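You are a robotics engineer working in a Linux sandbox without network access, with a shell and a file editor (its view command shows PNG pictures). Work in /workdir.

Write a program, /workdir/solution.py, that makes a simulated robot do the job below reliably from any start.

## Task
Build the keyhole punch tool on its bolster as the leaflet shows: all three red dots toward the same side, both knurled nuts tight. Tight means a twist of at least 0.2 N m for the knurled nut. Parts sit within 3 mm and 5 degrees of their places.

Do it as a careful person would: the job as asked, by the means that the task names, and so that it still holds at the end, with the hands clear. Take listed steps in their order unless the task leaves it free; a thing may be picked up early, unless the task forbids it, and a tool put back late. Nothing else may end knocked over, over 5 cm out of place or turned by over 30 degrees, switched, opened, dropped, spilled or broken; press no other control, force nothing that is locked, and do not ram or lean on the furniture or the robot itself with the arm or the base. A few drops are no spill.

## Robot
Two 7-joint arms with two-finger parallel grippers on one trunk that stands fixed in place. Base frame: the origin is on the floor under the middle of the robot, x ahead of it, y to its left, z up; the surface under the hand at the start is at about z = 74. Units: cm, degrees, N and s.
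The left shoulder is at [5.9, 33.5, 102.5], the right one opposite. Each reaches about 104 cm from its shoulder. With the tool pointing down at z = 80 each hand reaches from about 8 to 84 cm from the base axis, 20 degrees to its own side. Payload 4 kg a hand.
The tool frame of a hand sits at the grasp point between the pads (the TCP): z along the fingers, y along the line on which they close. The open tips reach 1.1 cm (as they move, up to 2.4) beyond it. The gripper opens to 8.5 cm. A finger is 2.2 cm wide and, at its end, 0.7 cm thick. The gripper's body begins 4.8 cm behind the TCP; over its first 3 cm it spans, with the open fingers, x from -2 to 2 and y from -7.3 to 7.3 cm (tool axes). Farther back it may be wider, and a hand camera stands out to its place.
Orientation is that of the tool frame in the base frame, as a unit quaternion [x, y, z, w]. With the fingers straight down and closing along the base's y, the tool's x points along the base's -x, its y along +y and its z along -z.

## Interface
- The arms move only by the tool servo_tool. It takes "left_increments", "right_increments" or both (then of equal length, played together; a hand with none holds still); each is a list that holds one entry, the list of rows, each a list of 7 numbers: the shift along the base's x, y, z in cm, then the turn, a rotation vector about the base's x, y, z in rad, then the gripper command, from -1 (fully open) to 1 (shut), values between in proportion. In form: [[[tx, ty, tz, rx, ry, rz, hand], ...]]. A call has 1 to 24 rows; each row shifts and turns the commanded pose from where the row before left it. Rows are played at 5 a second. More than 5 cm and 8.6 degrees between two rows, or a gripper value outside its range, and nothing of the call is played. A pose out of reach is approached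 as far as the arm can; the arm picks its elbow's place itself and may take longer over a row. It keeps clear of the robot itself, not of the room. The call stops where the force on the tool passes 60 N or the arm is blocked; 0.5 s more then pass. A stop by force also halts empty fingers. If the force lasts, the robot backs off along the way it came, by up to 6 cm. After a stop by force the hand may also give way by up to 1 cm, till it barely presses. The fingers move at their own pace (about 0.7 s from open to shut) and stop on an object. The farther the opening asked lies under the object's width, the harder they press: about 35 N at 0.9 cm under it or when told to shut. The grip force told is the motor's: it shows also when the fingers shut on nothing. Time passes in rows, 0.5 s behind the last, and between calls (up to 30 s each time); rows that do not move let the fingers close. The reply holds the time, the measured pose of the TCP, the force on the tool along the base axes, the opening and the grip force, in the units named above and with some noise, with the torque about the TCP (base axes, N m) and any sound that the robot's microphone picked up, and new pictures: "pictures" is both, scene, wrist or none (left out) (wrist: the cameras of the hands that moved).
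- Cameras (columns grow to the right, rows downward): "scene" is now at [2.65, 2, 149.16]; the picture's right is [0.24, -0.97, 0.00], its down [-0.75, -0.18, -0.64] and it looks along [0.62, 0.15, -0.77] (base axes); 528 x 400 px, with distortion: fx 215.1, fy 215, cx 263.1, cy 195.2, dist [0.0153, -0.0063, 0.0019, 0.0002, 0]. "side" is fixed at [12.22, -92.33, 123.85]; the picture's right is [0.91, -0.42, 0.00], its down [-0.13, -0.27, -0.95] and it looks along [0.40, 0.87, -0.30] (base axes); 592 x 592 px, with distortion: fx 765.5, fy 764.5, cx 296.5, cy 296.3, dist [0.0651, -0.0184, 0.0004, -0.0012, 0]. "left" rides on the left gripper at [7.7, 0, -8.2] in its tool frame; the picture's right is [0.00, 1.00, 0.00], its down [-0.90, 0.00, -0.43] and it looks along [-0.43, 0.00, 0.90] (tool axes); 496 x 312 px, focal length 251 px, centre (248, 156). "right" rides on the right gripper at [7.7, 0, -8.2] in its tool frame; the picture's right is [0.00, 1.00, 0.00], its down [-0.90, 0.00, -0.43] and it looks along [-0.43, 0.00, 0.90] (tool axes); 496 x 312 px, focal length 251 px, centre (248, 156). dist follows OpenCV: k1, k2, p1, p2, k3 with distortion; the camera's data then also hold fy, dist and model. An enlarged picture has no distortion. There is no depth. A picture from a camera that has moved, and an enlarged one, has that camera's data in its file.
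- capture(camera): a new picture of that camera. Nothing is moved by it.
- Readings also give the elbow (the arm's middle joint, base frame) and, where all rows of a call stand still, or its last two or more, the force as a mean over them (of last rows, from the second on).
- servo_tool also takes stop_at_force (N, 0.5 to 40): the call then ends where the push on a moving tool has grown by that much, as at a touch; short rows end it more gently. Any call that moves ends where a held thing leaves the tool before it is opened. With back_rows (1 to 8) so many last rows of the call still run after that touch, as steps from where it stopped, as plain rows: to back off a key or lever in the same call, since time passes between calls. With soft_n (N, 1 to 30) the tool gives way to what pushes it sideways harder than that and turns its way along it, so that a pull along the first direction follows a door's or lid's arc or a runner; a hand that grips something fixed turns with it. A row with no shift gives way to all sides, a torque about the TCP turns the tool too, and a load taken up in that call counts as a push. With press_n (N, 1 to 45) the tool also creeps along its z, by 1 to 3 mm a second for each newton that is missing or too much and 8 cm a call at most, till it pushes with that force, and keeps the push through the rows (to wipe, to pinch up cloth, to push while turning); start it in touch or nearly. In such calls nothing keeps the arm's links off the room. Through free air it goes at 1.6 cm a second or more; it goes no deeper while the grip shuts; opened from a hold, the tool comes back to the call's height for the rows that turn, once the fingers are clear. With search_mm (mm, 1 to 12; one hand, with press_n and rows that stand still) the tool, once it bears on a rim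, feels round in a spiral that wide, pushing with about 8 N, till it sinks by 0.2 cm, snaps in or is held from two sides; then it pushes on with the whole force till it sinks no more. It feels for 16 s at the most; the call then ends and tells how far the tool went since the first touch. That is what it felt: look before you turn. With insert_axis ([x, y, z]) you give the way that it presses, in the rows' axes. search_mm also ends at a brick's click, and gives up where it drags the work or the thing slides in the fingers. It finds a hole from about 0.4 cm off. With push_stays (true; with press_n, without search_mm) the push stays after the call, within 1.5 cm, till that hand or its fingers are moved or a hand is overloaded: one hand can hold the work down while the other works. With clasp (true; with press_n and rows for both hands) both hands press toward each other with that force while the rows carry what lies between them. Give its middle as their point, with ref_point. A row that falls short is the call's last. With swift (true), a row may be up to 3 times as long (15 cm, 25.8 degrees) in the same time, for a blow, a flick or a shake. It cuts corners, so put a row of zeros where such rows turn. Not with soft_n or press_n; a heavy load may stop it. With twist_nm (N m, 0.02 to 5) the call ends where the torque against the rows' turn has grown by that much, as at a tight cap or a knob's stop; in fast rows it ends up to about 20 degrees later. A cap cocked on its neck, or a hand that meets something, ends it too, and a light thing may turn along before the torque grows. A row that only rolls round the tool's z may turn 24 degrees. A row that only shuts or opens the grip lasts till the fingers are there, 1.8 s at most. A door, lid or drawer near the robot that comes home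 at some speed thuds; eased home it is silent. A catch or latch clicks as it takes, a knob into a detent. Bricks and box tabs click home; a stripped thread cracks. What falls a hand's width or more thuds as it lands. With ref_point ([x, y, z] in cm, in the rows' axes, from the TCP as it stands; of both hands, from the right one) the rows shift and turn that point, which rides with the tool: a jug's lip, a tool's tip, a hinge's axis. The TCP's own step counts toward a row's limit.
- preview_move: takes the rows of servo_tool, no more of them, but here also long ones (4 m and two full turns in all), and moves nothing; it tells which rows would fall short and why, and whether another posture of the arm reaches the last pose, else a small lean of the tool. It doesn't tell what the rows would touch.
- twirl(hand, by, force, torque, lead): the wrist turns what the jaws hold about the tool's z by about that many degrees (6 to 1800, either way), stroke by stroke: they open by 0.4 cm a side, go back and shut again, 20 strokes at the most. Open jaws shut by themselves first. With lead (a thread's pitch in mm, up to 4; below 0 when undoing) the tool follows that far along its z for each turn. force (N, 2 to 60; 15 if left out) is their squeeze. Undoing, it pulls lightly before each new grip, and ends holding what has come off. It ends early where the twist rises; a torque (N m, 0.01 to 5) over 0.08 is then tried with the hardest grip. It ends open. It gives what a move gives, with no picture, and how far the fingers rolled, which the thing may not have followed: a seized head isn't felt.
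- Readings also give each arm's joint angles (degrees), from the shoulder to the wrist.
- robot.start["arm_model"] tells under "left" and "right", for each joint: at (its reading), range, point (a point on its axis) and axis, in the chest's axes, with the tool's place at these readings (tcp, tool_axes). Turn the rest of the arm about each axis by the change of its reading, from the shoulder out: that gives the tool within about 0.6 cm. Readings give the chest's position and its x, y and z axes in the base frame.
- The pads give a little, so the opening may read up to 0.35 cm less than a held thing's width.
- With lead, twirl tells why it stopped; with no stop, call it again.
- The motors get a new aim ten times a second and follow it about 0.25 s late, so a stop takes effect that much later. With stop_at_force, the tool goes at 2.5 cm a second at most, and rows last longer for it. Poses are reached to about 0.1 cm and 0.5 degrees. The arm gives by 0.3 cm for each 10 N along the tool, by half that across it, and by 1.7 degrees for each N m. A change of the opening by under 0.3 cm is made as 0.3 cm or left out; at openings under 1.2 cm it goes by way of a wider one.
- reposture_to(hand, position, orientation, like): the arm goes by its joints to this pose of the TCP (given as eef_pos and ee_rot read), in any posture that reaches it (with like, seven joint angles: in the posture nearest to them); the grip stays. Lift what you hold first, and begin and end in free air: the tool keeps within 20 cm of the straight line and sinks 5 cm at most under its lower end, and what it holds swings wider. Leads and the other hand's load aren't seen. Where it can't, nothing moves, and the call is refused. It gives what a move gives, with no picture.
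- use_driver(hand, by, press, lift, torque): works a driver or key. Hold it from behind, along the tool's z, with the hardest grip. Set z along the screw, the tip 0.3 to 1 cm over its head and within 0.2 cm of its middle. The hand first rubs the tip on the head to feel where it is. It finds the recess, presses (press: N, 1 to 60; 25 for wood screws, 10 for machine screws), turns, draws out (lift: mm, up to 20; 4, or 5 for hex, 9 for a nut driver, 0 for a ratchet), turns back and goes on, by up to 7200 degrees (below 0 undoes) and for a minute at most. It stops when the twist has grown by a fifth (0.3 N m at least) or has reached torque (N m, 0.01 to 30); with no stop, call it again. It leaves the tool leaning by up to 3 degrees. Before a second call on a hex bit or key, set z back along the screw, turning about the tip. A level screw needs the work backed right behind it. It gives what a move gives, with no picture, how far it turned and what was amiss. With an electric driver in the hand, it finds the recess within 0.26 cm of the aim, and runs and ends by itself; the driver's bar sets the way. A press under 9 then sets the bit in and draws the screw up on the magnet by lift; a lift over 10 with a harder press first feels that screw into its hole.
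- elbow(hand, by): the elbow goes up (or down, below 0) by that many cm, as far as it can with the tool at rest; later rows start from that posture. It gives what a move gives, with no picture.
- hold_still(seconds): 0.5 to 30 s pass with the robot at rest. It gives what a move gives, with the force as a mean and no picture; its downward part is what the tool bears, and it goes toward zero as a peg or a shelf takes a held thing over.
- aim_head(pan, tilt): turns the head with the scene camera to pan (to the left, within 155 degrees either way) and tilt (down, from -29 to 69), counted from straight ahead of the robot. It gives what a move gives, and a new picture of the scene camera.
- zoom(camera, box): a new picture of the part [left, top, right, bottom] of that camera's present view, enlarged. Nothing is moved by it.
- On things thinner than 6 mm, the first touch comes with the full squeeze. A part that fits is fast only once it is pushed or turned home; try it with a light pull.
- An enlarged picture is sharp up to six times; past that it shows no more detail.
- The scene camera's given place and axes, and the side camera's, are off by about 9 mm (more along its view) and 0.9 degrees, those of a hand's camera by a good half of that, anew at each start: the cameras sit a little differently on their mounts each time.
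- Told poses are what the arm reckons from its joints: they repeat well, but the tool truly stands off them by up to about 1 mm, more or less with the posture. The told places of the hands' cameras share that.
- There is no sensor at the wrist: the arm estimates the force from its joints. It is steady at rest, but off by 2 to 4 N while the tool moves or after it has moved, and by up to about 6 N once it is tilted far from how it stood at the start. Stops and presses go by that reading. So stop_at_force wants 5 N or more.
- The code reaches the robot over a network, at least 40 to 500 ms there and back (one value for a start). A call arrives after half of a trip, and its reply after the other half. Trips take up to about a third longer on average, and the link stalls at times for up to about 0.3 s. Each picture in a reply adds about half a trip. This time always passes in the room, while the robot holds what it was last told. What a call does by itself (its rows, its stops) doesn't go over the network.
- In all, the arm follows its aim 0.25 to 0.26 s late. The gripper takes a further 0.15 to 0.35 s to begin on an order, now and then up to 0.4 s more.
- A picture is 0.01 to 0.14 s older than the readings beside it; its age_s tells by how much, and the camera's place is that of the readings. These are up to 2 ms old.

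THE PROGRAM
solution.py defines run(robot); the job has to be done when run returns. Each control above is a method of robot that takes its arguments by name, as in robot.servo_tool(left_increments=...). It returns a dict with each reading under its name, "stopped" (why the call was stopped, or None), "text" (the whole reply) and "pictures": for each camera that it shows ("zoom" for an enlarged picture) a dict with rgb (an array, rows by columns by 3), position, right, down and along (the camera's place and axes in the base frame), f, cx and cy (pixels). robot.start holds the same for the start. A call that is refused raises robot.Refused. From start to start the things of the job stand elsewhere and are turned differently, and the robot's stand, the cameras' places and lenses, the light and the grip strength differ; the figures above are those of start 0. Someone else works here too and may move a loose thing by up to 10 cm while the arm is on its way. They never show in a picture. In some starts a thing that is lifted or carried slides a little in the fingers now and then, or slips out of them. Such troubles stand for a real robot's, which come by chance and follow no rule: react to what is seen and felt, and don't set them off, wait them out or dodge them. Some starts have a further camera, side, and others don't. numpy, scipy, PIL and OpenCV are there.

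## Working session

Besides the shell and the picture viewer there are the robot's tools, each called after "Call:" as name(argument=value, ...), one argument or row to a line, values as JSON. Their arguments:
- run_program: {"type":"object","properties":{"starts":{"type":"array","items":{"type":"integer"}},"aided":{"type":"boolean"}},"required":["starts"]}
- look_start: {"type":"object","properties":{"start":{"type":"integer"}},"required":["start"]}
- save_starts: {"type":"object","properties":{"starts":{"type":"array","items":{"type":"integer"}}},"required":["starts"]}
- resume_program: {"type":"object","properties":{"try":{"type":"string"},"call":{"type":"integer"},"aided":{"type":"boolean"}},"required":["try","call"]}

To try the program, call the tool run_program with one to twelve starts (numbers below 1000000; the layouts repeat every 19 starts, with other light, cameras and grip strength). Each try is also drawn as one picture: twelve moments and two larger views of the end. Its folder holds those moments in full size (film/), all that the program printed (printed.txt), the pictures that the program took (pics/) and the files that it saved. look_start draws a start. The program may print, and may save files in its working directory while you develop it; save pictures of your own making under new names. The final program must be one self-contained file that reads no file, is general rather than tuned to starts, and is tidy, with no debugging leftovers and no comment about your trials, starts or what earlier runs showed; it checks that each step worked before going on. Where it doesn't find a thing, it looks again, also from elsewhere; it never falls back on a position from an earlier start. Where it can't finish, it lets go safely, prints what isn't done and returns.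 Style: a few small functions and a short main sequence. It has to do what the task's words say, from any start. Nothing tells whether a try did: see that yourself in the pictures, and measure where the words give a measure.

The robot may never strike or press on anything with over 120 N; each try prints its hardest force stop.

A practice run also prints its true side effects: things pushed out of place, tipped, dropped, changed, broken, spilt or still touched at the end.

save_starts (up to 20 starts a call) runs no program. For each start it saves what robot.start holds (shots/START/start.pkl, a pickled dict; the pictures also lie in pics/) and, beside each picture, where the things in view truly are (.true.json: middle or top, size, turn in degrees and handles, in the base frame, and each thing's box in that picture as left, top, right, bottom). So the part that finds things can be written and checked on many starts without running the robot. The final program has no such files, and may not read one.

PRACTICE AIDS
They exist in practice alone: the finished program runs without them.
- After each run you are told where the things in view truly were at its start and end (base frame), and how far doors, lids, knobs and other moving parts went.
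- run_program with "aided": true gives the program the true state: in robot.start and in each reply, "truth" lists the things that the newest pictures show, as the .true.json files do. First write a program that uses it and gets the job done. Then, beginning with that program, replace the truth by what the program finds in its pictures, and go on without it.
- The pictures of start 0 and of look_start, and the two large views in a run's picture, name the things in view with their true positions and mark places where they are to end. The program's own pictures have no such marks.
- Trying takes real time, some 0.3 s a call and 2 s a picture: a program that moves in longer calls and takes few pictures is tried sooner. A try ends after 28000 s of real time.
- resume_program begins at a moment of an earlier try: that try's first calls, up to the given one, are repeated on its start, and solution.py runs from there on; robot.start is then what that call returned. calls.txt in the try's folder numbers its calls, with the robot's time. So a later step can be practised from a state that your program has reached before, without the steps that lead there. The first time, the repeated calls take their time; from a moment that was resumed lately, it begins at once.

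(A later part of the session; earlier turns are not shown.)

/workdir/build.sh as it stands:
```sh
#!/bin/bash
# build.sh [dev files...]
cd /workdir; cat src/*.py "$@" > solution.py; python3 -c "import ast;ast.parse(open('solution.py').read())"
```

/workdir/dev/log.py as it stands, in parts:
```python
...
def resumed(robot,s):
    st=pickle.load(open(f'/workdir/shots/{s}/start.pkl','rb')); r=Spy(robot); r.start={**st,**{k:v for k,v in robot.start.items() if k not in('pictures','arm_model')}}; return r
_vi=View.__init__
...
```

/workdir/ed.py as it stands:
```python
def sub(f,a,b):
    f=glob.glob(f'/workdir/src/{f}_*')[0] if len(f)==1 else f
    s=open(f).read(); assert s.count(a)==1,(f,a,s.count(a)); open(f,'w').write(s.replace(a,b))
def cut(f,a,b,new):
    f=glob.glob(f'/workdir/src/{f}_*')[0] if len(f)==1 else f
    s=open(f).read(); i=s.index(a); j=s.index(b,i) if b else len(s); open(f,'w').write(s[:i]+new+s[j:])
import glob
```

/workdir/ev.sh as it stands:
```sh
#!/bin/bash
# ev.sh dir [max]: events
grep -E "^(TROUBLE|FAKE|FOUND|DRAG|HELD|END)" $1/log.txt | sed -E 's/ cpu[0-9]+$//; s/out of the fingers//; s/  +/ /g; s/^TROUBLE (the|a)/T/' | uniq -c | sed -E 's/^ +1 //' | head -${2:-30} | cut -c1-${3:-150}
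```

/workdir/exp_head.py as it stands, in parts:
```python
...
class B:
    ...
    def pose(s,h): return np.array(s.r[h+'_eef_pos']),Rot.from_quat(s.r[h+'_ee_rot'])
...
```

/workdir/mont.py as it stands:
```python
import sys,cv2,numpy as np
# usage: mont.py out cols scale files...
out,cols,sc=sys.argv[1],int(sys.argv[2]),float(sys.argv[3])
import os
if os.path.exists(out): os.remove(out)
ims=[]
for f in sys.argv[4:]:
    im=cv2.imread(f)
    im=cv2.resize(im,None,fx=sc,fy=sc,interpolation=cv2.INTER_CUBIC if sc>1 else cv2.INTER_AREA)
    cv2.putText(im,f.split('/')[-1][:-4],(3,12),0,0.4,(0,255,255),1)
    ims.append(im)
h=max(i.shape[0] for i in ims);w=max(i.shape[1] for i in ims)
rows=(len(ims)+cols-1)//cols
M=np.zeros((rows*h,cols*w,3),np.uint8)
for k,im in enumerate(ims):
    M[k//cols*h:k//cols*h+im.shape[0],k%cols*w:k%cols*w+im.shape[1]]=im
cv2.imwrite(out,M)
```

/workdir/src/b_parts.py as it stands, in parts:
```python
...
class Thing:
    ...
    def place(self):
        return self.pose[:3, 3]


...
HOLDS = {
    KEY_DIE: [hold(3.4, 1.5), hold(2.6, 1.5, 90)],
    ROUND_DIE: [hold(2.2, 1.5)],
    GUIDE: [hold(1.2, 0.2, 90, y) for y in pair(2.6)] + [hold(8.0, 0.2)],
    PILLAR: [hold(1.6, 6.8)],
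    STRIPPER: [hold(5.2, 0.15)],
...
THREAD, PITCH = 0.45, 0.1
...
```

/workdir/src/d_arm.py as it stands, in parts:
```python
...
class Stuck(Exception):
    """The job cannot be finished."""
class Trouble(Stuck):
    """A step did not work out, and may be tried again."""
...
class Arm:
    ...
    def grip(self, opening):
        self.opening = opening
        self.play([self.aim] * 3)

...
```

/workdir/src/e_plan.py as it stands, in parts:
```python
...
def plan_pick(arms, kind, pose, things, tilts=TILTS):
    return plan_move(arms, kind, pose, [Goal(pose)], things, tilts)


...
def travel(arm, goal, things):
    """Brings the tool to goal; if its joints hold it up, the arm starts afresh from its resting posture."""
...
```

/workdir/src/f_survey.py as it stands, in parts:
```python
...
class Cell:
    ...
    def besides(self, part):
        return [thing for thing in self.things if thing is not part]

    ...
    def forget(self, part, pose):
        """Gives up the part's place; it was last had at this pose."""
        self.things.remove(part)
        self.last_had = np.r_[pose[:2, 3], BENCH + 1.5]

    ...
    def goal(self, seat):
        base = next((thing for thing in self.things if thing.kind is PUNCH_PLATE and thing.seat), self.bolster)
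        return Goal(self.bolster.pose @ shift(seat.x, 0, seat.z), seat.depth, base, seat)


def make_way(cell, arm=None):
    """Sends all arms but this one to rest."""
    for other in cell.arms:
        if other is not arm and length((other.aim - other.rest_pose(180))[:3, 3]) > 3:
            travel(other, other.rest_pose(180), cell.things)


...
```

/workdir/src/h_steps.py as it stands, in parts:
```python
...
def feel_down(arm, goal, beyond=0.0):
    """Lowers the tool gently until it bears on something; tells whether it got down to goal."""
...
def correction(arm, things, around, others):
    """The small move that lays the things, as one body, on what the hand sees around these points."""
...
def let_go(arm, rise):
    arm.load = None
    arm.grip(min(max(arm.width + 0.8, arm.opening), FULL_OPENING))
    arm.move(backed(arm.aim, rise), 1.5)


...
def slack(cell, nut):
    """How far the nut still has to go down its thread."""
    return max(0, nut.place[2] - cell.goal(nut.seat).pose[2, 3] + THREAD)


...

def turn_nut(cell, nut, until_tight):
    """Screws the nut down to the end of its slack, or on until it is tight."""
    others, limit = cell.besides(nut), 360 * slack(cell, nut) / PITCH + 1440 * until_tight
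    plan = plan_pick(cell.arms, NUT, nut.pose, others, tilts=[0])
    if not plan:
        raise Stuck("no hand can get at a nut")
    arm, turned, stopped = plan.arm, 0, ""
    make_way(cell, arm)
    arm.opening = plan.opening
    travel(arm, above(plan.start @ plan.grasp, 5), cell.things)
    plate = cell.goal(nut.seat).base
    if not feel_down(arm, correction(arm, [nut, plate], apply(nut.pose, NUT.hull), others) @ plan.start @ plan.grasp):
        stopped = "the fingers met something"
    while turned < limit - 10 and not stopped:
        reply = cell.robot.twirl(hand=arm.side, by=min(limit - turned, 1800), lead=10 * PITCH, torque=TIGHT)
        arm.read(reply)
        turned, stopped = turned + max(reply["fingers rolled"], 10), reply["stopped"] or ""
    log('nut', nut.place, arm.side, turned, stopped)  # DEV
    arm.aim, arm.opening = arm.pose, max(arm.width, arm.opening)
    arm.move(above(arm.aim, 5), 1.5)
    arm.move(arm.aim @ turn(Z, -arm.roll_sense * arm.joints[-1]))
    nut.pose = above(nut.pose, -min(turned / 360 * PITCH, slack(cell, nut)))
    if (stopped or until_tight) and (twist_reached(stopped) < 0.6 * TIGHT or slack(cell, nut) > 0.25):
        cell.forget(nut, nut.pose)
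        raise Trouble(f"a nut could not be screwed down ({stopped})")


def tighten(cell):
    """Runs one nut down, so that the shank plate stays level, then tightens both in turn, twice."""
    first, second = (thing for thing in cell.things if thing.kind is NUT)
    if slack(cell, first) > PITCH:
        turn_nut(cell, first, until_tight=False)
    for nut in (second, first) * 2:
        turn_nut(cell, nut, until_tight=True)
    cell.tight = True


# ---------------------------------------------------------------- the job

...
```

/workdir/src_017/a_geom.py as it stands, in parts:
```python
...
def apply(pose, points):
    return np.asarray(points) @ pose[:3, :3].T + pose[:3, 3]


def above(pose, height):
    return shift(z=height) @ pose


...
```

```bash
cd /workdir; ./ev.sh runs/019_start1; cat runs/01[6789]_*/log.txt | grep -oiE "sound[^|]*" | sed -E 's/[0-9.]+//g' | sort | uniq -c | sort -rn | head -5; cat runs/01[6789]_*/log.txt | grep ^nut | sed -E 's/.*(left|right) [0-9.]+//' | sort | uniq -c | sort -rn | cut -c1-120
cat > /tmp/e.py <<'E'
import sys; sys.path.insert(0,'/workdir')
from ed import *
cut('h','def turn_nut(','''    while turned < limit''','''def straddle(cell, part, landmarks):
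    """Lowers the open fingers round a fitted part, going by the landmarks; returns the arm."""
    plan = plan_pick(cell.arms, part.kind, part.pose, cell.besides(part), tilts=[0])
    if not plan:
        raise Stuck(f"no hand can get at the {part.kind.name}")
    arm, tool = plan.arm, plan.start @ plan.grasp
    make_way(cell, arm)
    arm.opening = plan.opening
    travel(arm, above(tool, part.kind.height + 4), cell.things)
    if not feel_down(arm, correction(arm, landmarks, apply(part.pose, part.kind.hull), cell.things) @ tool):
        let_go(arm, 6)
        raise Trouble(f"the fingers met something beside the {part.kind.name}")
    return arm


def turn_nut(cell, nut, until_tight):
    """Screws the nut down to the end of its slack, or on until it is tight."""
    limit, turned, stopped = 360 * slack(cell, nut) / PITCH + 1440 * until_tight, 0, ""
    arm = straddle(cell, nut, [nut, cell.goal(nut.seat).base])
''')
sub('h','''        cell.forget(nut, nut.pose)
        raise Trouble(f"a nut could''','''        raise Trouble(f"a nut could''')
cut('h','''    if slack(cell, first) > PITCH:''','''# ---------------------------------------------------------------- the job''','''    for nut, until_tight in [(first, False)] * (slack(cell, first) > PITCH) + [(second, True), (first, True)] * 2:
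        try:
            turn_nut(cell, nut, until_tight)
        except Trouble:
            cell.forget(nut, nut.pose)
            raise
    cell.tight = True
    square_up(cell, cell.goal(first.seat).base)


def square_up(cell, plate):
    """Closes the fingers on the plate's sides, which takes out the twist that tightening leaves in the stack."""
    arm = straddle(cell, plate, [cell.bolster])
    arm.grip(HOLDS[plate.kind][0].width - 1)
    let_go(arm, 9)


''')
sub('h','''    return max(0, nut.place[2] - cell.goal(nut.seat).pose[2, 3] + THREAD)''','''    return max(0.0, float(nut.place[2] - cell.goal(nut.seat).pose[2, 3]) + THREAD)''')
E
python3 /tmp/e.py; ./build.sh dev/log.py
export OMP_NUM_THREADS=1; (python3 s4.py 0 | tail -12 | cut -c1-200 > /tmp/s40.txt &  python3 s4.py 1 | tail -12 | cut -c1-200 > /tmp/s41.txt; wait); cat /tmp/s40.txt /tmp/s41.txt
```

```text
FOUND shank plate [74.26 11.98 75.9 ] [ 0. -0. 1.] 0.76 [([74.3, 12.0, 75.9], 0, 89.0)]
T knurled nut does not sit in its place
FOUND knurled nut [62.77 9.68 85.46] [-0. 0. 1.] 0.63 [([59.3, -31.0, 77.4], 0, -90.0)]
END cpu111 mem 195 tight True
     36  the twist at the wrist rose to the torque asked for
     14  
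      1  it turns too hard, or the strokes slip, at about 0.37 N m
      1  it turns too hard, or the strokes slip, at about 0.35 N m
      1  it turns too hard, or the strokes slip, at about 0.33 N m
      1  it turns too hard, or the strokes slip, at about 0.32 N m
      1  it turns too hard, or the strokes slip, at about 0.30 N m
      1  it turns too hard, or the strokes slip, at about 0.28 N m
      1  it turns too hard, or the strokes slip, at about 0.27 N m
      1  it turns too hard, or the strokes slip, at about 0.24 N m
0: bol1.1/90 lf[23. -1.]-91 tray0.0/-91 gupi 96,80,36x disp 91,90 kedi 74,17x knnu 86,86,52x rodi 75,72,36x pupl 83,35x stpl 92,33x shpl 76,27x stgu 90,82,40x kepu 63,13x ropu 71,56,39x worst 0.1 t 47
17: bol1.5/-90 lf[25. -2.]-91 tray0.1/-87 gupi 90,69,34x disp 89,86 kedi 77,19x knnu 86,86,52x rodi 79,78,34x pupl 80,38x stpl 94,25x shpl 83,25x stgu 89,86,23x kepu 56,16x ropu 74,63,42x worst 0.1 t 
10: bol1.6/-91 lf[24. -1.]-95 tray0.2/-91 gupi 94,74,44x disp 89,87 kedi 84,15x knnu 86,82,60x[ 57 -12  77] rodi 82,77,35x pupl 71,49x stpl 93,33x shpl 77,27x stgu 79,69,49x kepu 70,17x ropu 69,67,54x
12: bol1.1/-90 lf[25.  2.]-91 tray0.0/-90 gupi 83,69,34x disp 86,86 kedi 77,19x knnu 82,80,62x[ 55 -14  77] rodi 82,81,33x pupl 75,32x stpl 93,25x shpl 76,21x stgu 77,70 kepu 63,16x ropu 60,60,41x wor
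2: bol0.1/-90 lf[21. -4.]-89 tray0.0/-88 gupi 71,67,37x disp 87,84 kedi 82,16x knnu 87,83,60x[ 55 -30  77] rodi 84,83,33x pupl 83,45x stpl 93,39x shpl 79,21x stgu 80,76,22x kepu 61,18x ropu 70,67,47x 
36: bol2.5/-90 lf[25. -2.]-91 tray0.1/-86 gupi 90,66,34x disp 86,85 kedi 76,21x knnu 83,80,51x rodi 77,75,30x pupl 75,38x stpl 93,21x shpl 75,35x stgu 87,82 kepu 58,15x ropu 67,61,40x worst 0.2 t 49
6: bol1.9/-90 lf[22.  5.]-85 tray0.1/-92 gupi 84,78,29x disp 90,90 kedi 80,18x knnu 90,89,54x rodi 84,81,37x pupl 87,47x stpl 95,31x shpl 83,22x stgu 89,88,46x kepu 74,17x ropu 63,62,40x worst 0.1 t 4
9: bol2.1/-90 lf[24. -0.]-92 tray0.1/-88 gupi 87,66,35x disp 87,86 kedi 79,17x knnu 84,83,50x rodi 77,76,30x pupl 78,37x stpl 89,39x shpl 71,19x stgu 81,80 kepu 59,18x ropu 63,58,45x worst 0.3 t 44
225
13: bol2.1/-91 lf[21. -7.]-89 tray0.0/-90 gupi 71,58,30x disp 87,87 kedi 80,33x knnu 87,84,50x rodi 80,79,35x pupl 78,34x stpl 77,28x shpl 76,20x stgu 88,87,31x kepu 63,13x ropu 63,57,42x worst 0.1 t 
1: bol2.3/-90 lf[25. -2.]-89 tray0.1/-90 gupi 81,69,39x disp 88,87 kedi 72,16x knnu 81,78,51x rodi 76,72,26x pupl 75,36x stpl 89,38x shpl 67,19x stgu 86,84,36x kepu 55,15x ropu 62,58,39x worst 0.2 t 4
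11: bol1.8/-90 lf[24. -0.]-92 tray0.1/-88 gupi 88,72,48x disp 89,89 kedi 80,17x knnu 88,87,56x[ 57 -27  77] rodi 82,80,39x pupl 80,42x stpl 88,41x shpl 86,20x stgu 85,80,39 kepu 60,18x ropu 59,49,39x 
19: bol1.8/-90 lf[23. -1.]-91 tray0.1/-91 gupi 93,91,35x disp 92,92 kedi 84,17x knnu 88,86,51x rodi 81,78,35x pupl 78,34x stpl 92,33x shpl 74,31x stgu 91,83,43x kepu 70,17x ropu 62,55,40x worst 0.2 t 
32: bol1.5/-90 lf[21. -7.]-88 tray0.1/-90 gupi 61,58,37x disp 87,84 kedi 79,17x knnu 86,86,50x rodi 80,77,37x pupl 81,32x stpl 85,47x shpl 78,20x stgu 88,87 kepu 61,18x ropu 63,61,46x worst 0.2 t 41
4: bol2.1/-90 lf[24.  3.]-94 tray0.0/-97 gupi 100,78,38x disp 89,88,22x kedi 75,19x knnu 87,86,61x[ 56 -15  77] rodi 82,81,43x pupl 80,37x stpl 95,30x shpl 72,27x stgu 79,78,41x kepu 71,14x ropu 72,65
7: bol2.1/-90 lf[22. -2.]-89 tray0.1/-90 gupi 82,66,29x disp 89,88 kedi 81,14x knnu 87,86,56x[ 51 -16  77] rodi 79,77,45x pupl 73,42x stpl 89,56x[112 -49  74] shpl 79,26x stgu 89,82 kepu 58,17x ropu 5
225
```

Call:
run_program(
  starts=[38,39,40,41,42,43,44,45,46,47],
  aided=false,
)

```text
start 38: the program ran to its end; ended at 1364 s after 393 calls; force stops 0; side effects: none; picture: runs/020_start38/film.png
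truly, at the start (base frame, cm): keyhole die middle [58.3, -13.9, 77.9], turned -91.0 degrees; keyhole punch middle [61.1, 14.3, 76.5], turned -141.0 degrees; stripper plate middle [63.6, 43.4, 74.4], turned -82.0 degrees; punch plate middle [75.8, 41.9, 75.9], turned -86.0 degrees; shank plate middle [81.4, 22.4, 75.9], turned -113.0 degrees; guide pillar middle [72.9, -2.6, 79.0], turned -91.0 degrees; round die middle [58.5, -2.3, 77.9], turned -91.0 degrees; stock guide middle [51.4, 37.0, 74.5], turned 137.0 degrees; die spring middle [65.7, -2.4, 78.3], turned -91.0 degrees; round punch middle [79.7, -16.1, 76.5], turned -83.0 degrees; guide pillar middle [72.8, -8.4, 79.0], turned -91.0 degrees; round die middle [58.4, -8.1, 77.9], turned -91.0 degrees; stock guide middle [51.1, 14.4, 74.5], turned 11.0 degrees; die spring middle [65.6, -8.2, 78.3], turned -91.0 degrees; round punch middle [85.5, 11.2, 76.5], turned -31.0 degrees; knurled nut middle [58.2, -19.7, 77.4], turned -91.0 degrees
truly, at the end (base frame, cm): keyhole die middle [68.0, 14.5, 76.5], turned -90.0 degrees; keyhole punch middle [68.0, 14.4, 80.9], turned -91.0 degrees; stripper plate middle [68.0, 14.5, 78.3], turned 90.0 degrees; punch plate middle [68.0, 14.4, 83.6], turned 88.0 degrees; shank plate middle [67.9, 14.4, 85.3], turned -91.0 degrees; guide pillar middle [68.1, 22.7, 79.1], turned -78.0 degrees; round die middle [68.0, 17.7, 76.5], turned -150.0 degrees; stock guide middle [68.0, 19.7, 77.3], turned 90.0 degrees; die spring middle [68.1, 22.7, 80.2], turned -76.0 degrees; round punch middle [67.9, 11.2, 80.9], turned -24.0 degrees; guide pillar middle [67.9, 6.3, 79.1], turned -79.0 degrees; round die middle [68.0, 11.3, 76.5], turned -150.0 degrees; stock guide middle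 [68.0, 9.3, 77.3], turned -90.0 degrees; die spring middle [67.8, 6.3, 80.2], turned -76.0 degrees; round punch middle [68.1, 17.6, 80.9], turned 58.0 degrees; knurled nut middle [67.8, 9.2, 84.8], turned -74.0 degrees

start 39: the program ran to its end; ended at 1255 s after 379 calls; force stops 0; side effects: none; picture: runs/020_start39/film.png
truly, at the start (base frame, cm): keyhole die middle [59.3, -25.2, 77.9], turned -90.0 degrees; keyhole punch middle [48.0, -28.7, 76.5], turned 175.0 degrees; stripper plate middle [41.4, 14.5, 74.4], turned -25.0 degrees; punch plate middle [60.5, 29.5, 75.9], turned -78.0 degrees; shank plate middle [71.4, 25.0, 75.9], turned 69.0 degrees; guide pillar middle [73.7, -13.6, 79.0], turned -90.0 degrees; round die middle [59.3, -13.6, 77.9], turned -90.0 degrees; stock guide middle [48.8, -3.2, 74.5], turned -82.0 degrees; die spring middle [66.5, -13.6, 78.3], turned -90.0 degrees; round punch middle [86.5, -30.7, 76.5], turned 90.0 degrees; guide pillar middle [73.7, -19.4, 79.0], turned -90.0 degrees; round die middle [59.3, -19.4, 77.9], turned -90.0 degrees; stock guide middle [77.6, 5.5, 74.5], turned 92.0 degrees; die spring middle [66.5, -19.4, 78.3], turned -90.0 degrees; round punch middle [52.6, -12.7, 76.5], turned 153.0 degrees; knurled nut middle [59.3, -31.0, 77.4], turned -90.0 degrees
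truly, at the end (base frame, cm): keyhole die middle [63.0, 4.5, 76.5], turned -90.0 degrees; keyhole punch middle [63.0, 4.5, 80.9], turned -91.0 degrees; stripper plate middle [63.0, 4.5, 78.3], turned -90.0 degrees; punch plate middle [63.0, 4.5, 83.6], turned -92.0 degrees; shank plate middle [63.0, 4.5, 85.3], turned 88.0 degrees; guide pillar middle [63.1, 12.7, 79.1], turned -57.0 degrees; round die middle [63.0, 7.7, 76.5], turned -15.0 degrees; stock guide middle [63.0, -0.7, 77.3], turned -90.0 degrees; die spring middle [63.1, 12.7, 80.2], turned -60.0 degrees; round punch middle [62.9, 1.3, 80.9], turned 179.0 degrees; guide pillar middle [62.9, -3.7, 79.1], turned -78.0 degrees; round die middle [63.0, 1.3, 76.5], turned -15.0 degrees; stock guide middle [63.0, 9.7, 77.3], turned 90.0 degrees; die spring middle [62.9, -3.7, 80.2], turned -75.0 degrees; round punch middle [63.1, 7.7, 80.9], turned 121.0 degrees; knurled nut middle [62.8, -0.7, 84.8], turned -142.0 degrees

start 40: the program ran to its end; ended at 1772 s after 396 calls; force stops 0; side effects: none; picture: runs/020_start40/film.png
truly, at the start (base frame, cm): keyhole die middle [55.1, -35.9, 77.9], turned -88.0 degrees; keyhole punch middle [41.8, -30.5, 76.5], turned 13.0 degrees; stripper plate middle [42.5, 12.8, 74.4], turned -101.0 degrees; punch plate middle [55.8, 24.0, 75.9], turned -81.0 degrees; shank plate middle [67.8, 15.7, 75.9], turned 178.0 degrees; guide pillar middle [69.1, -23.8, 79.0], turned -88.0 degrees; round die middle [54.7, -24.3, 77.9], turned -88.0 degrees; stock guide middle [44.9, -4.8, 74.5], turned -78.0 degrees; die spring middle [61.9, -24.1, 78.3], turned -88.0 degrees; round punch middle [73.8, -15.4, 76.5], turned 100.0 degrees; guide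 pillar middle [69.3, -29.6, 79.0], turned -88.0 degrees; round die middle [54.9, -30.1, 77.9], turned -88.0 degrees; stock guide middle [66.4, 8.2, 74.5], turned -91.0 degrees; die spring middle [62.1, -29.9, 78.3], turned -88.0 degrees; round punch middle [43.9, -15.6, 76.5], turned 8.0 degrees; knurled nut middle [55.3, -41.7, 77.4], turned -88.0 degrees
truly, at the end (base frame, cm): keyhole die middle [58.0, -5.5, 76.5], turned -90.0 degrees; keyhole punch middle [58.0, -5.5, 80.9], turned -92.0 degrees; stripper plate middle [58.0, -5.5, 78.3], turned -91.0 degrees; punch plate middle [58.0, -5.5, 83.6], turned -91.0 degrees; shank plate middle [58.0, -5.5, 85.3], turned 88.0 degrees; guide pillar middle [58.1, 2.7, 79.1], turned -56.0 degrees; round die middle [58.0, -2.3, 76.5], turned -15.0 degrees; stock guide middle [58.0, -10.6, 77.3], turned -90.0 degrees; die spring middle [58.2, 2.7, 80.2], turned -61.0 degrees; round punch middle [58.1, -2.3, 80.9], turned 158.0 degrees; guide pillar middle [57.9, -13.7, 79.1], turned -79.0 degrees; round die middle [58.0, -8.7, 76.5], turned 0.0 degrees; stock guide middle [58.0, -0.3, 77.3], turned -90.0 degrees; die spring middle [57.9, -13.7, 80.2], turned -76.0 degrees; round punch middle [57.9, -8.7, 80.9], turned 52.0 degrees; knurled nut middle [57.9, -10.7, 84.8], turned -45.0 degrees

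start 41: the program ran to its end; ended at 1500 s after 385 calls; force stops 0; side effects: none; picture: runs/020_start41/film.png
truly, at the start (base frame, cm): keyhole die middle [51.6, -25.3, 77.9], turned -100.0 degrees; keyhole punch middle [38.6, -13.1, 76.5], turned -12.0 degrees; stripper plate middle [34.9, 28.7, 74.4], turned 33.0 degrees; punch plate middle [58.2, 27.7, 75.9], turned -88.0 degrees; shank plate middle [74.4, 27.1, 75.9], turned 130.0 degrees; guide pillar middle [67.9, -16.4, 79.0], turned -100.0 degrees; round die middle [53.7, -13.8, 77.9], turned -100.0 degrees; stock guide middle [75.9, -11.6, 74.5], turned -12.0 degrees; die spring middle [60.8, -15.1, 78.3], turned -100.0 degrees; round punch middle [44.6, -4.1, 76.5], turned -138.0 degrees; guide pillar middle [66.8, -22.1, 79.0], turned -100.0 degrees; round die middle [52.7, -19.5, 77.9], turned -100.0 degrees; stock guide middle [71.0, 9.9, 74.5], turned 72.0 degrees; die spring middle [59.7, -20.8, 78.3], turned -100.0 degrees; round punch middle [81.2, -29.7, 76.5], turned 60.0 degrees; knurled nut middle [50.6, -31.0, 77.4], turned -100.0 degrees
truly, at the end (base frame, cm): keyhole die middle [58.0, 4.6, 76.5], turned -90.0 degrees; keyhole punch middle [58.0, 4.5, 80.9], turned -91.0 degrees; stripper plate middle [58.0, 4.5, 78.3], turned -91.0 degrees; punch plate middle [58.0, 4.5, 83.6], turned -92.0 degrees; shank plate middle [58.0, 4.4, 85.3], turned 89.0 degrees; guide pillar middle [58.1, 12.7, 79.1], turned -79.0 degrees; round die middle [58.0, 7.7, 76.5], turned -30.0 degrees; stock guide middle [58.0, -0.7, 77.3], turned 90.0 degrees; die spring middle [58.2, 12.7, 80.2], turned -75.0 degrees; round punch middle [58.1, 7.7, 80.9], turned -169.0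 degrees; guide pillar middle [57.9, -3.7, 79.1], turned -79.0 degrees; round die middle [58.0, 1.3, 76.5], turned -30.0 degrees; stock guide middle [58.0, 9.7, 77.3], turned 90.0 degrees; die spring middle [57.9, -3.7, 80.2], turned -91.0 degrees; round punch middle [57.9, 1.3, 80.9], turned 149.0 degrees; knurled nut middle [57.9, -0.7, 84.8], turned -74.0 degrees

start 42: the program ran to its end; ended at 3432 s after 613 calls; force stops 0; side effects: none; picture: runs/020_start42/film.png
truly, at the start (base frame, cm): keyhole die middle [54.9, -20.6, 77.9], turned -97.0 degrees; keyhole punch middle [83.8, -14.2, 76.5], turned -116.0 degrees; stripper plate middle [47.0, 33.0, 74.4], turned 121.0 degrees; punch plate middle [61.8, 32.7, 75.9], turned 105.0 degrees; shank plate middle [75.9, 44.7, 75.9], turned -97.0 degrees; guide pillar middle [70.5, -10.8, 79.0], turned -97.0 degrees; round die middle [56.2, -9.1, 77.9], turned -97.0 degrees; stock guide middle [73.6, 28.6, 74.5], turned 144.0 degrees; die spring middle [63.4, -9.9, 78.3], turned -97.0 degrees; round punch middle [42.8, -2.4, 76.5], turned -18.0 degrees; guide pillar middle [69.9, -16.5, 79.0], turned -97.0 degrees; round die middle [55.6, -14.8, 77.9], turned -97.0 degrees; stock guide middle [70.5, 9.2, 74.5], turned -45.0 degrees; die spring middle [62.7, -15.7, 78.3], turned -97.0 degrees; round punch middle [38.7, -12.7, 76.5], turned 119.0 degrees; knurled nut middle [54.2, -26.4, 77.4], turned -97.0 degrees
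truly, at the end (base frame, cm): keyhole die middle [58.0, 9.5, 76.5], turned -90.0 degrees; keyhole punch middle [58.0, 9.5, 80.9], turned -92.0 degrees; stripper plate middle [58.0, 9.5, 78.3], turned 89.0 degrees; punch plate middle [58.0, 9.5, 83.6], turned 88.0 degrees; shank plate middle [58.0, 9.5, 85.3], turned 88.0 degrees; guide pillar middle [58.1, 17.7, 79.1], turned -79.0 degrees; round die middle [58.0, 12.7, 76.5], turned -150.0 degrees; stock guide middle [58.0, 14.7, 77.3], turned 90.0 degrees; die spring middle [58.1, 17.7, 80.2], turned -76.0 degrees; round punch middle [58.1, 12.7, 80.9], turned -50.0 degrees; guide pillar middle [57.9, 1.3, 79.1], turned -79.0 degrees; round die middle [58.0, 6.3, 76.5], turned -30.0 degrees; stock guide middle [58.0, 4.3, 77.3], turned -90.0 degrees; die spring middle [57.8, 1.3, 80.2], turned -95.0 degrees; round punch middle [57.9, 6.3, 80.9], turned 102.0 degrees; knurled nut middle [57.8, 4.3, 84.8], turned -77.0 degrees

start 43: the program ran to its end; ended at 1758 s after 471 calls; force stops 0; side effects: none; picture: runs/020_start43/film.png
truly, at the start (base frame, cm): keyhole die middle [56.9, -24.2, 77.9], turned -83.0 degrees; keyhole punch middle [42.3, -21.5, 76.5], turned 68.0 degrees; stripper plate middle [35.3, 22.3, 74.4], turned -55.0 degrees; punch plate middle [52.4, 29.0, 75.9], turned -120.0 degrees; shank plate middle [67.2, 21.8, 75.9], turned 112.0 degrees; guide pillar middle [69.8, -11.0, 79.0], turned -83.0 degrees; round die middle [55.5, -12.7, 77.9], turned -83.0 degrees; stock guide middle [75.3, 9.4, 74.5], turned 33.0 degrees; die spring middle [62.6, -11.9, 78.3], turned -83.0 degrees; round punch middle [47.1, -22.8, 76.5], turned 150.0 degrees; guide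 pillar middle [70.5, -16.8, 79.0], turned -83.0 degrees; round die middle [56.2, -18.5, 77.9], turned -83.0 degrees; stock guide middle [44.1, -0.2, 74.5], turned 175.0 degrees; die spring middle [63.3, -17.6, 78.3], turned -83.0 degrees; round punch middle [75.5, -0.8, 76.5], turned -1.0 degrees; knurled nut middle [57.6, -30.0, 77.4], turned -83.0 degrees
truly, at the end (base frame, cm): keyhole die middle [58.0, 4.5, 76.5], turned -90.0 degrees; keyhole punch middle [57.9, 4.5, 80.9], turned -91.0 degrees; stripper plate middle [58.0, 4.5, 78.3], turned -90.0 degrees; punch plate middle [58.0, 4.5, 83.6], turned 89.0 degrees; shank plate middle [58.0, 4.5, 85.3], turned 88.0 degrees; guide pillar middle [58.1, 12.7, 79.1], turned -56.0 degrees; round die middle [58.0, 7.7, 76.5], turned -22.0 degrees; stock guide middle [58.0, 9.7, 77.3], turned -90.0 degrees; die spring middle [58.1, 12.8, 80.2], turned -61.0 degrees; round punch middle [57.9, 1.3, 80.9], turned -151.0 degrees; guide pillar middle [57.9, -3.7, 79.1], turned -78.0 degrees; round die middle [58.0, 1.3, 76.5], turned -15.0 degrees; stock guide middle [58.0, -0.7, 77.3], turned 90.0 degrees; die spring middle [57.9, -3.7, 80.2], turned -76.0 degrees; round punch middle [58.0, 7.7, 80.9], turned 43.0 degrees; knurled nut middle [57.8, -0.7, 84.8], turned -130.0 degrees

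start 44: the program ran to its end; ended at 1220 s after 359 calls; force stops 0; side effects: none; picture: runs/020_start44/film.png
truly, at the start (base frame, cm): keyhole die middle [53.4, -24.7, 77.9], turned -92.0 degrees; keyhole punch middle [70.1, -1.2, 76.5], turned 71.0 degrees; stripper plate middle [52.4, 32.9, 74.4], turned 94.0 degrees; punch plate middle [66.3, 31.7, 75.9], turned -65.0 degrees; shank plate middle [43.1, 16.0, 75.9], turned 3.0 degrees; guide pillar middle [68.1, -13.6, 79.0], turned -92.0 degrees; round die middle [53.7, -13.1, 77.9], turned -92.0 degrees; stock guide middle [71.7, 13.0, 74.5], turned 2.0 degrees; die spring middle [60.9, -13.3, 78.3], turned -92.0 degrees; round punch middle [78.6, -23.8, 76.5], turned 76.0 degrees; guide pillar middle [67.9, -19.4, 79.0], turned -92.0 degrees; round die middle [53.5, -18.9, 77.9], turned -92.0 degrees; stock guide middle [39.4, 1.7, 74.5], turned -28.0 degrees; die spring middle [60.7, -19.1, 78.3], turned -92.0 degrees; round punch middle [79.2, -19.8, 76.5], turned 118.0 degrees; knurled nut middle [53.2, -30.5, 77.4], turned -92.0 degrees
truly, at the end (base frame, cm): keyhole die middle [58.0, 4.5, 76.5], turned -90.0 degrees; keyhole punch middle [57.9, 4.6, 80.9], turned -91.0 degrees; stripper plate middle [58.0, 4.5, 78.3], turned 90.0 degrees; punch plate middle [58.0, 4.6, 83.6], turned -91.0 degrees; shank plate middle [58.0, 4.7, 85.3], turned -91.0 degrees; guide pillar middle [58.1, 12.7, 79.1], turned -56.0 degrees; round die middle [58.0, 7.7, 76.5], turned -30.0 degrees; stock guide middle [58.0, 9.7, 77.3], turned -90.0 degrees; die spring middle [58.1, 12.8, 80.2], turned -61.0 degrees; round punch middle [57.9, 1.4, 80.9], turned 150.0 degrees; guide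 pillar middle [57.9, -3.6, 79.1], turned -79.0 degrees; round die middle [58.0, 1.3, 76.5], turned -15.0 degrees; stock guide middle [58.0, -0.7, 77.3], turned -90.0 degrees; die spring middle [57.9, -3.6, 80.2], turned -76.0 degrees; round punch middle [58.0, 7.8, 80.9], turned 177.0 degrees; knurled nut middle [57.8, -0.6, 84.8], turned -141.0 degrees

start 45: the program ran to its end; ended at 1275 s after 367 calls; force stops 0; side effects: none; picture: runs/020_start45/film.png
truly, at the start (base frame, cm): keyhole die middle [50.8, -21.8, 77.9], turned -90.0 degrees; keyhole punch middle [79.4, -1.7, 76.5], turned 80.0 degrees; stripper plate middle [51.7, 12.1, 74.4], turned 88.0 degrees; punch plate middle [45.5, 37.6, 75.9], turned 12.0 degrees; shank plate middle [63.8, 34.9, 75.9], turned -64.0 degrees; guide pillar middle [65.3, -10.4, 79.0], turned -90.0 degrees; round die middle [50.9, -10.2, 77.9], turned -90.0 degrees; stock guide middle [73.9, 3.7, 74.5], turned -175.0 degrees; die spring middle [58.1, -10.3, 78.3], turned -90.0 degrees; round punch middle [83.5, -32.4, 76.5], turned 137.0 degrees; guide pillar middle [65.2, -16.2, 79.0], turned -90.0 degrees; round die middle [50.8, -16.0, 77.9], turned -90.0 degrees; stock guide middle [44.9, -1.8, 74.5], turned 74.0 degrees; die spring middle [58.0, -16.1, 78.3], turned -90.0 degrees; round punch middle [79.8, -5.5, 76.5], turned 180.0 degrees; knurled nut middle [50.7, -27.6, 77.4], turned -90.0 degrees
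truly, at the end (base frame, cm): keyhole die middle [63.0, 9.6, 76.5], turned -90.0 degrees; keyhole punch middle [63.0, 9.5, 80.9], turned -91.0 degrees; stripper plate middle [63.0, 9.5, 78.3], turned 90.0 degrees; punch plate middle [63.0, 9.5, 83.6], turned -92.0 degrees; shank plate middle [63.0, 9.4, 85.3], turned -92.0 degrees; guide pillar middle [63.1, 17.7, 79.1], turned -79.0 degrees; round die middle [63.0, 12.7, 76.5], turned -135.0 degrees; stock guide middle [63.0, 14.7, 77.3], turned 90.0 degrees; die spring middle [63.1, 17.7, 80.2], turned -61.0 degrees; round punch middle [62.9, 6.3, 80.9], turned -134.0 degrees; guide pillar middle [62.9, 1.3, 79.1], turned -79.0 degrees; round die middle [63.0, 6.3, 76.5], turned -136.0 degrees; stock guide middle [63.0, 4.3, 77.3], turned 90.0 degrees; die spring middle [62.9, 1.3, 80.2], turned -76.0 degrees; round punch middle [63.1, 12.7, 80.9], turned -122.0 degrees; knurled nut middle [62.8, 4.3, 84.8], turned -76.0 degrees

start 46: the program ran to its end; ended at 1892 s after 435 calls; force stops 0; side effects: none; picture: runs/020_start46/film.png
truly, at the start (base frame, cm): keyhole die middle [58.4, -15.8, 77.9], turned -88.0 degrees; keyhole punch middle [43.0, 6.3, 76.5], turned -95.0 degrees; stripper plate middle [53.3, 44.4, 74.4], turned -7.0 degrees; punch plate middle [72.2, 16.8, 75.9], turned 100.0 degrees; shank plate middle [77.1, 41.0, 75.9], turned -9.0 degrees; guide pillar middle [72.4, -3.8, 79.0], turned -88.0 degrees; round die middle [58.0, -4.2, 77.9], turned -88.0 degrees; stock guide middle [43.2, 16.6, 74.5], turned -124.0 degrees; die spring middle [65.2, -4.0, 78.3], turned -88.0 degrees; round punch middle [49.7, -15.2, 76.5], turned 9.0 degrees; guide pillar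 middle [72.6, -9.6, 79.0], turned -88.0 degrees; round die middle [58.2, -10.0, 77.9], turned -88.0 degrees; stock guide middle [78.5, 18.1, 74.5], turned 1.0 degrees; die spring middle [65.4, -9.8, 78.3], turned -88.0 degrees; round punch middle [49.7, 8.3, 76.5], turned -172.0 degrees; knurled nut middle [58.5, -21.6, 77.4], turned -88.0 degrees
truly, at the end (base frame, cm): keyhole die middle [58.0, 14.5, 76.5], turned -90.0 degrees; keyhole punch middle [58.0, 14.4, 80.9], turned -91.0 degrees; stripper plate middle [58.0, 14.5, 78.3], turned -91.0 degrees; punch plate middle [58.0, 14.5, 83.6], turned 89.0 degrees; shank plate middle [57.9, 14.5, 85.3], turned -91.0 degrees; guide pillar middle [58.1, 22.7, 79.1], turned -79.0 degrees; round die middle [58.0, 17.7, 76.5], turned -135.0 degrees; stock guide middle [58.0, 9.3, 77.3], turned -90.0 degrees; die spring middle [58.2, 22.7, 80.2], turned -76.0 degrees; round punch middle [57.9, 11.2, 80.9], turned -23.0 degrees; guide pillar middle [57.9, 6.3, 79.1], turned -79.0 degrees; round die middle [58.0, 11.3, 76.5], turned -72.0 degrees; stock guide middle [58.0, 19.7, 77.3], turned -90.0 degrees; die spring middle [57.9, 6.3, 80.2], turned -76.0 degrees; round punch middle [58.1, 17.7, 80.9], turned 142.0 degrees; knurled nut middle [57.8, 9.3, 84.9], turned -38.0 degrees

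start 47: the program ran to its end; ended at 1840 s after 496 calls; force stops 0; side effects: none; picture: runs/020_start47/film.png
truly, at the start (base frame, cm): keyhole die middle [59.0, -25.7, 77.9], turned -88.0 degrees; keyhole punch middle [42.0, -24.9, 76.5], turned 84.0 degrees; stripper plate middle [36.4, 24.4, 74.4], turned 48.0 degrees; punch plate middle [53.2, 32.9, 75.9], turned -63.0 degrees; shank plate middle [77.3, 38.6, 75.9], turned -149.0 degrees; guide pillar middle [73.0, -13.7, 79.0], turned -88.0 degrees; round die middle [58.6, -14.1, 77.9], turned -88.0 degrees; stock guide middle [66.9, 7.3, 74.5], turned 165.0 degrees; die spring middle [65.8, -13.9, 78.3], turned -88.0 degrees; round punch middle [69.6, -34.7, 76.5], turned 78.0 degrees; guide pillar middle [73.2, -19.5, 79.0], turned -88.0 degrees; round die middle [58.8, -19.9, 77.9], turned -88.0 degrees; stock guide middle [73.1, -1.9, 74.5], turned -18.0 degrees; die spring middle [66.0, -19.7, 78.3], turned -88.0 degrees; round punch middle [78.6, 0.3, 76.5], turned -29.0 degrees; knurled nut middle [59.1, -31.5, 77.4], turned -88.0 degrees
truly, at the end (base frame, cm): keyhole die middle [58.0, 4.5, 76.5], turned -90.0 degrees; keyhole punch middle [58.0, 4.4, 80.9], turned -92.0 degrees; stripper plate middle [58.0, 4.5, 78.3], turned 90.0 degrees; punch plate middle [58.0, 4.4, 83.6], turned -92.0 degrees; shank plate middle [58.0, 4.4, 85.3], turned 89.0 degrees; guide pillar middle [58.1, 12.7, 79.1], turned -56.0 degrees; round die middle [58.0, 7.7, 76.5], turned -15.0 degrees; stock guide middle [58.0, 9.7, 77.3], turned 90.0 degrees; die spring middle [58.2, 12.7, 80.2], turned -60.0 degrees; round punch middle [57.9, 1.2, 80.9], turned 151.0 degrees; guide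 pillar middle [57.9, -3.7, 79.1], turned -79.0 degrees; round die middle [58.0, 1.3, 76.5], turned -15.0 degrees; stock guide middle [58.0, -0.7, 77.3], turned 90.0 degrees; die spring middle [57.9, -3.8, 80.2], turned -76.0 degrees; round punch middle [58.1, 7.6, 80.9], turned 10.0 degrees; knurled nut middle [57.8, -0.8, 84.8], turned -140.0 degrees
```

```bash
cd /workdir; cp -r src src_020; for s in 38 39 40 41 42 43 44 45 46 47; do echo "--- $s $(grep -c '^=====' runs/020_start$s/log.txt) $(cat runs/020_start$s/printed.txt)"; ./ev.sh runs/020_start$s 30 90; done; tac runs/020_start39/log.txt | sed '/^nut/q' | tac | cut -c1-170
```

```text
--- 38 17 
      2 T hand's camera does not show the bolster
END cpu68 mem 237 tight True
--- 39 18 
T fingers missed the keyhole die
FOUND keyhole die [ 62.3 -25.74 77.93] [-0. -0. 1.] 0.91 []
END cpu90 mem 236 tight True
--- 40 17 
T nut could not be screwed down (it turns too hard, or the strokes slip, at about 0.23 N m
FOUND knurled nut [ 57.87 -10.68 84.86] [-0. -0. 1.] 0.62 []
T nut could not be screwed down ()
FOUND knurled nut [ 57.8 -10.63 84.83] [-0. -0. 1.] 0.63 []
END cpu101 mem 236 tight True
--- 41 17 
T nut could not be screwed down (it turns too hard, or the strokes slip, at about 0.23 N m
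FOUND knurled nut [57.98 -0.7 84.85] [-0. 0. 1.] 0.69 []
END cpu78 mem 236 tight True
--- 42 21 
T stock guide is not where it was seen
FOUND stock guide [74.43 1.36 74.52] [-0.04 0.03 1. ] 0.79 []
T knurled nut slipped 
FOUND knurled nut [ 61.74 -25.27 77.49] [ 0. -0. -1.] 0.83 []
T nut could not be screwed down ()
FOUND knurled nut [58.17 14.82 84.84] [-0. -0. 1.] 0.63 []
T nut could not be screwed down ()
FOUND knurled nut [58.2 14.78 84.86] [-0. 0. 1.] 0.63 []
T nut could not be screwed down ()
FOUND knurled nut [57.85 4.4 84.84] [-0. 0. 1.] 0.65 []
T nut could not be screwed down ()
FOUND knurled nut [57.86 4.34 84.87] [-0. 0. 1.] 0.64 []
T nut could not be screwed down ()
FOUND knurled nut [58.19 14.76 84.83] [-0. 0. 1.] 0.48 []
T nut could not be screwed down ()
FOUND knurled nut [58.17 14.77 84.84] [-0. 0. 1.] 0.61 []
END cpu228 mem 236 tight True
--- 43 22 
T keyhole die slipped 
FOUND keyhole die [57.97 4.4 77.18] [-0. 0.71 0.71] 0.82 []
T keyhole die slipped 
FOUND keyhole die [43.07 34.91 75.11] [-0. 0. 1.] 0.89 []
T round die slipped 
FOUND round die [ 55.48 -12.02 77.86] [-0. 0. 1.] 0.93 []
T knurled nut slipped 
FOUND knurled nut [ 57.86 -20.03 77.43] [-0. 0. 1.] 0.91 []
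END cpu158 mem 236 tight True
--- 44 17 
END cpu64 mem 236 tight True
--- 45 18 
END cpu64 mem 236 tight True
--- 46 20 
T keyhole die slipped 
FOUND keyhole die [57.87 14.48 77.12] [0.5 0. 0.86] 0.77 []
T round die is not where it was seen
FOUND round die [ 59.67 -15.61 77.92] [-0. 0. 1.] 0.89 []
T round die slipped 
FOUND round die [57.31 10.44 77.85] [-0. 0. 1.] 0.82 []
T nut could not be screwed down ()
FOUND knurled nut [58.17 19.64 84.82] [-0. -0. 1.] 0.66 []
END cpu136 mem 236 tight True
--- 47 18 
T stock guide slipped 
FOUND stock guide [66.83 7.15 74.51] [-0. 0. 1.] 0.86 []
T round punch does not sit in its place
FOUND round punch [57.86 7.43 80.95] [0.07 0. 1. ] 0.54 []
T knurled nut does not sit in its place
FOUND knurled nut [57.96 -0.87 85.42] [-0. 0. 1.] 0.63 []
END cpu173 mem 236 tight True
nut [63.03  9.71 84.2 ] left 10 the twist at the wrist rose to the torque asked for
  #369 t1233 servo l8  p[63.13, 9.79, 91.99] F[0.6, 0.9, -0.8] T[-0.21, 0.19, -0.13] w3.63 
  #370 t1234 servo l6  p[63.13, 9.74, 92.05] F[1.1, 0.0, -0.1] T[-0.11, 0.01, 0.08] w3.63 
  #371 t1239 servo l17  p[62.99, 4.57, 91.95] F[-0.8, -0.3, -0.5] T[0.0, -0.01, 0.08] w5.44 
base [-0.02  0.04  0.01  0.    0.   -0.01] 0.94
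   [v098 call 372]
  #373 t1244 servo l24 {'stop_at_force': 8} p[63.02, 4.51, 83.9] F[0.1, 2.5, 0.7] T[-0.45, -0.01, 0.07] w5.44 
  #374 t1246 servo l3  p[63.0, 4.53, 83.94] F[-0.9, 1.8, 1.0] T[-0.19, 0.03, -0.21] w4.43 
  #375 t1248 servo l3  p[62.99, 4.54, 83.94] F[0.6, 0.5, 0.1] T[-0.22, -0.01, 0.02] w5.21 
  #376 t1250 servo l10  p[63.02, 4.5, 92.93] F[0.8, 0.3, -0.2] T[-0.07, 0.03, -0.16] w5.21 
  #377 t1255 servo l22  p[43.86, 36.86, 110.84] F[1.3, 0.1, 1.0] T[-0.16, 0.06, -0.15] w5.21 
END cpu90 mem 236 tight True
```

```bash
cd /workdir; python3 mont.py /tmp/m.jpg 4 0.7 runs/020_start*/final.png
```

```text
(no output)
```

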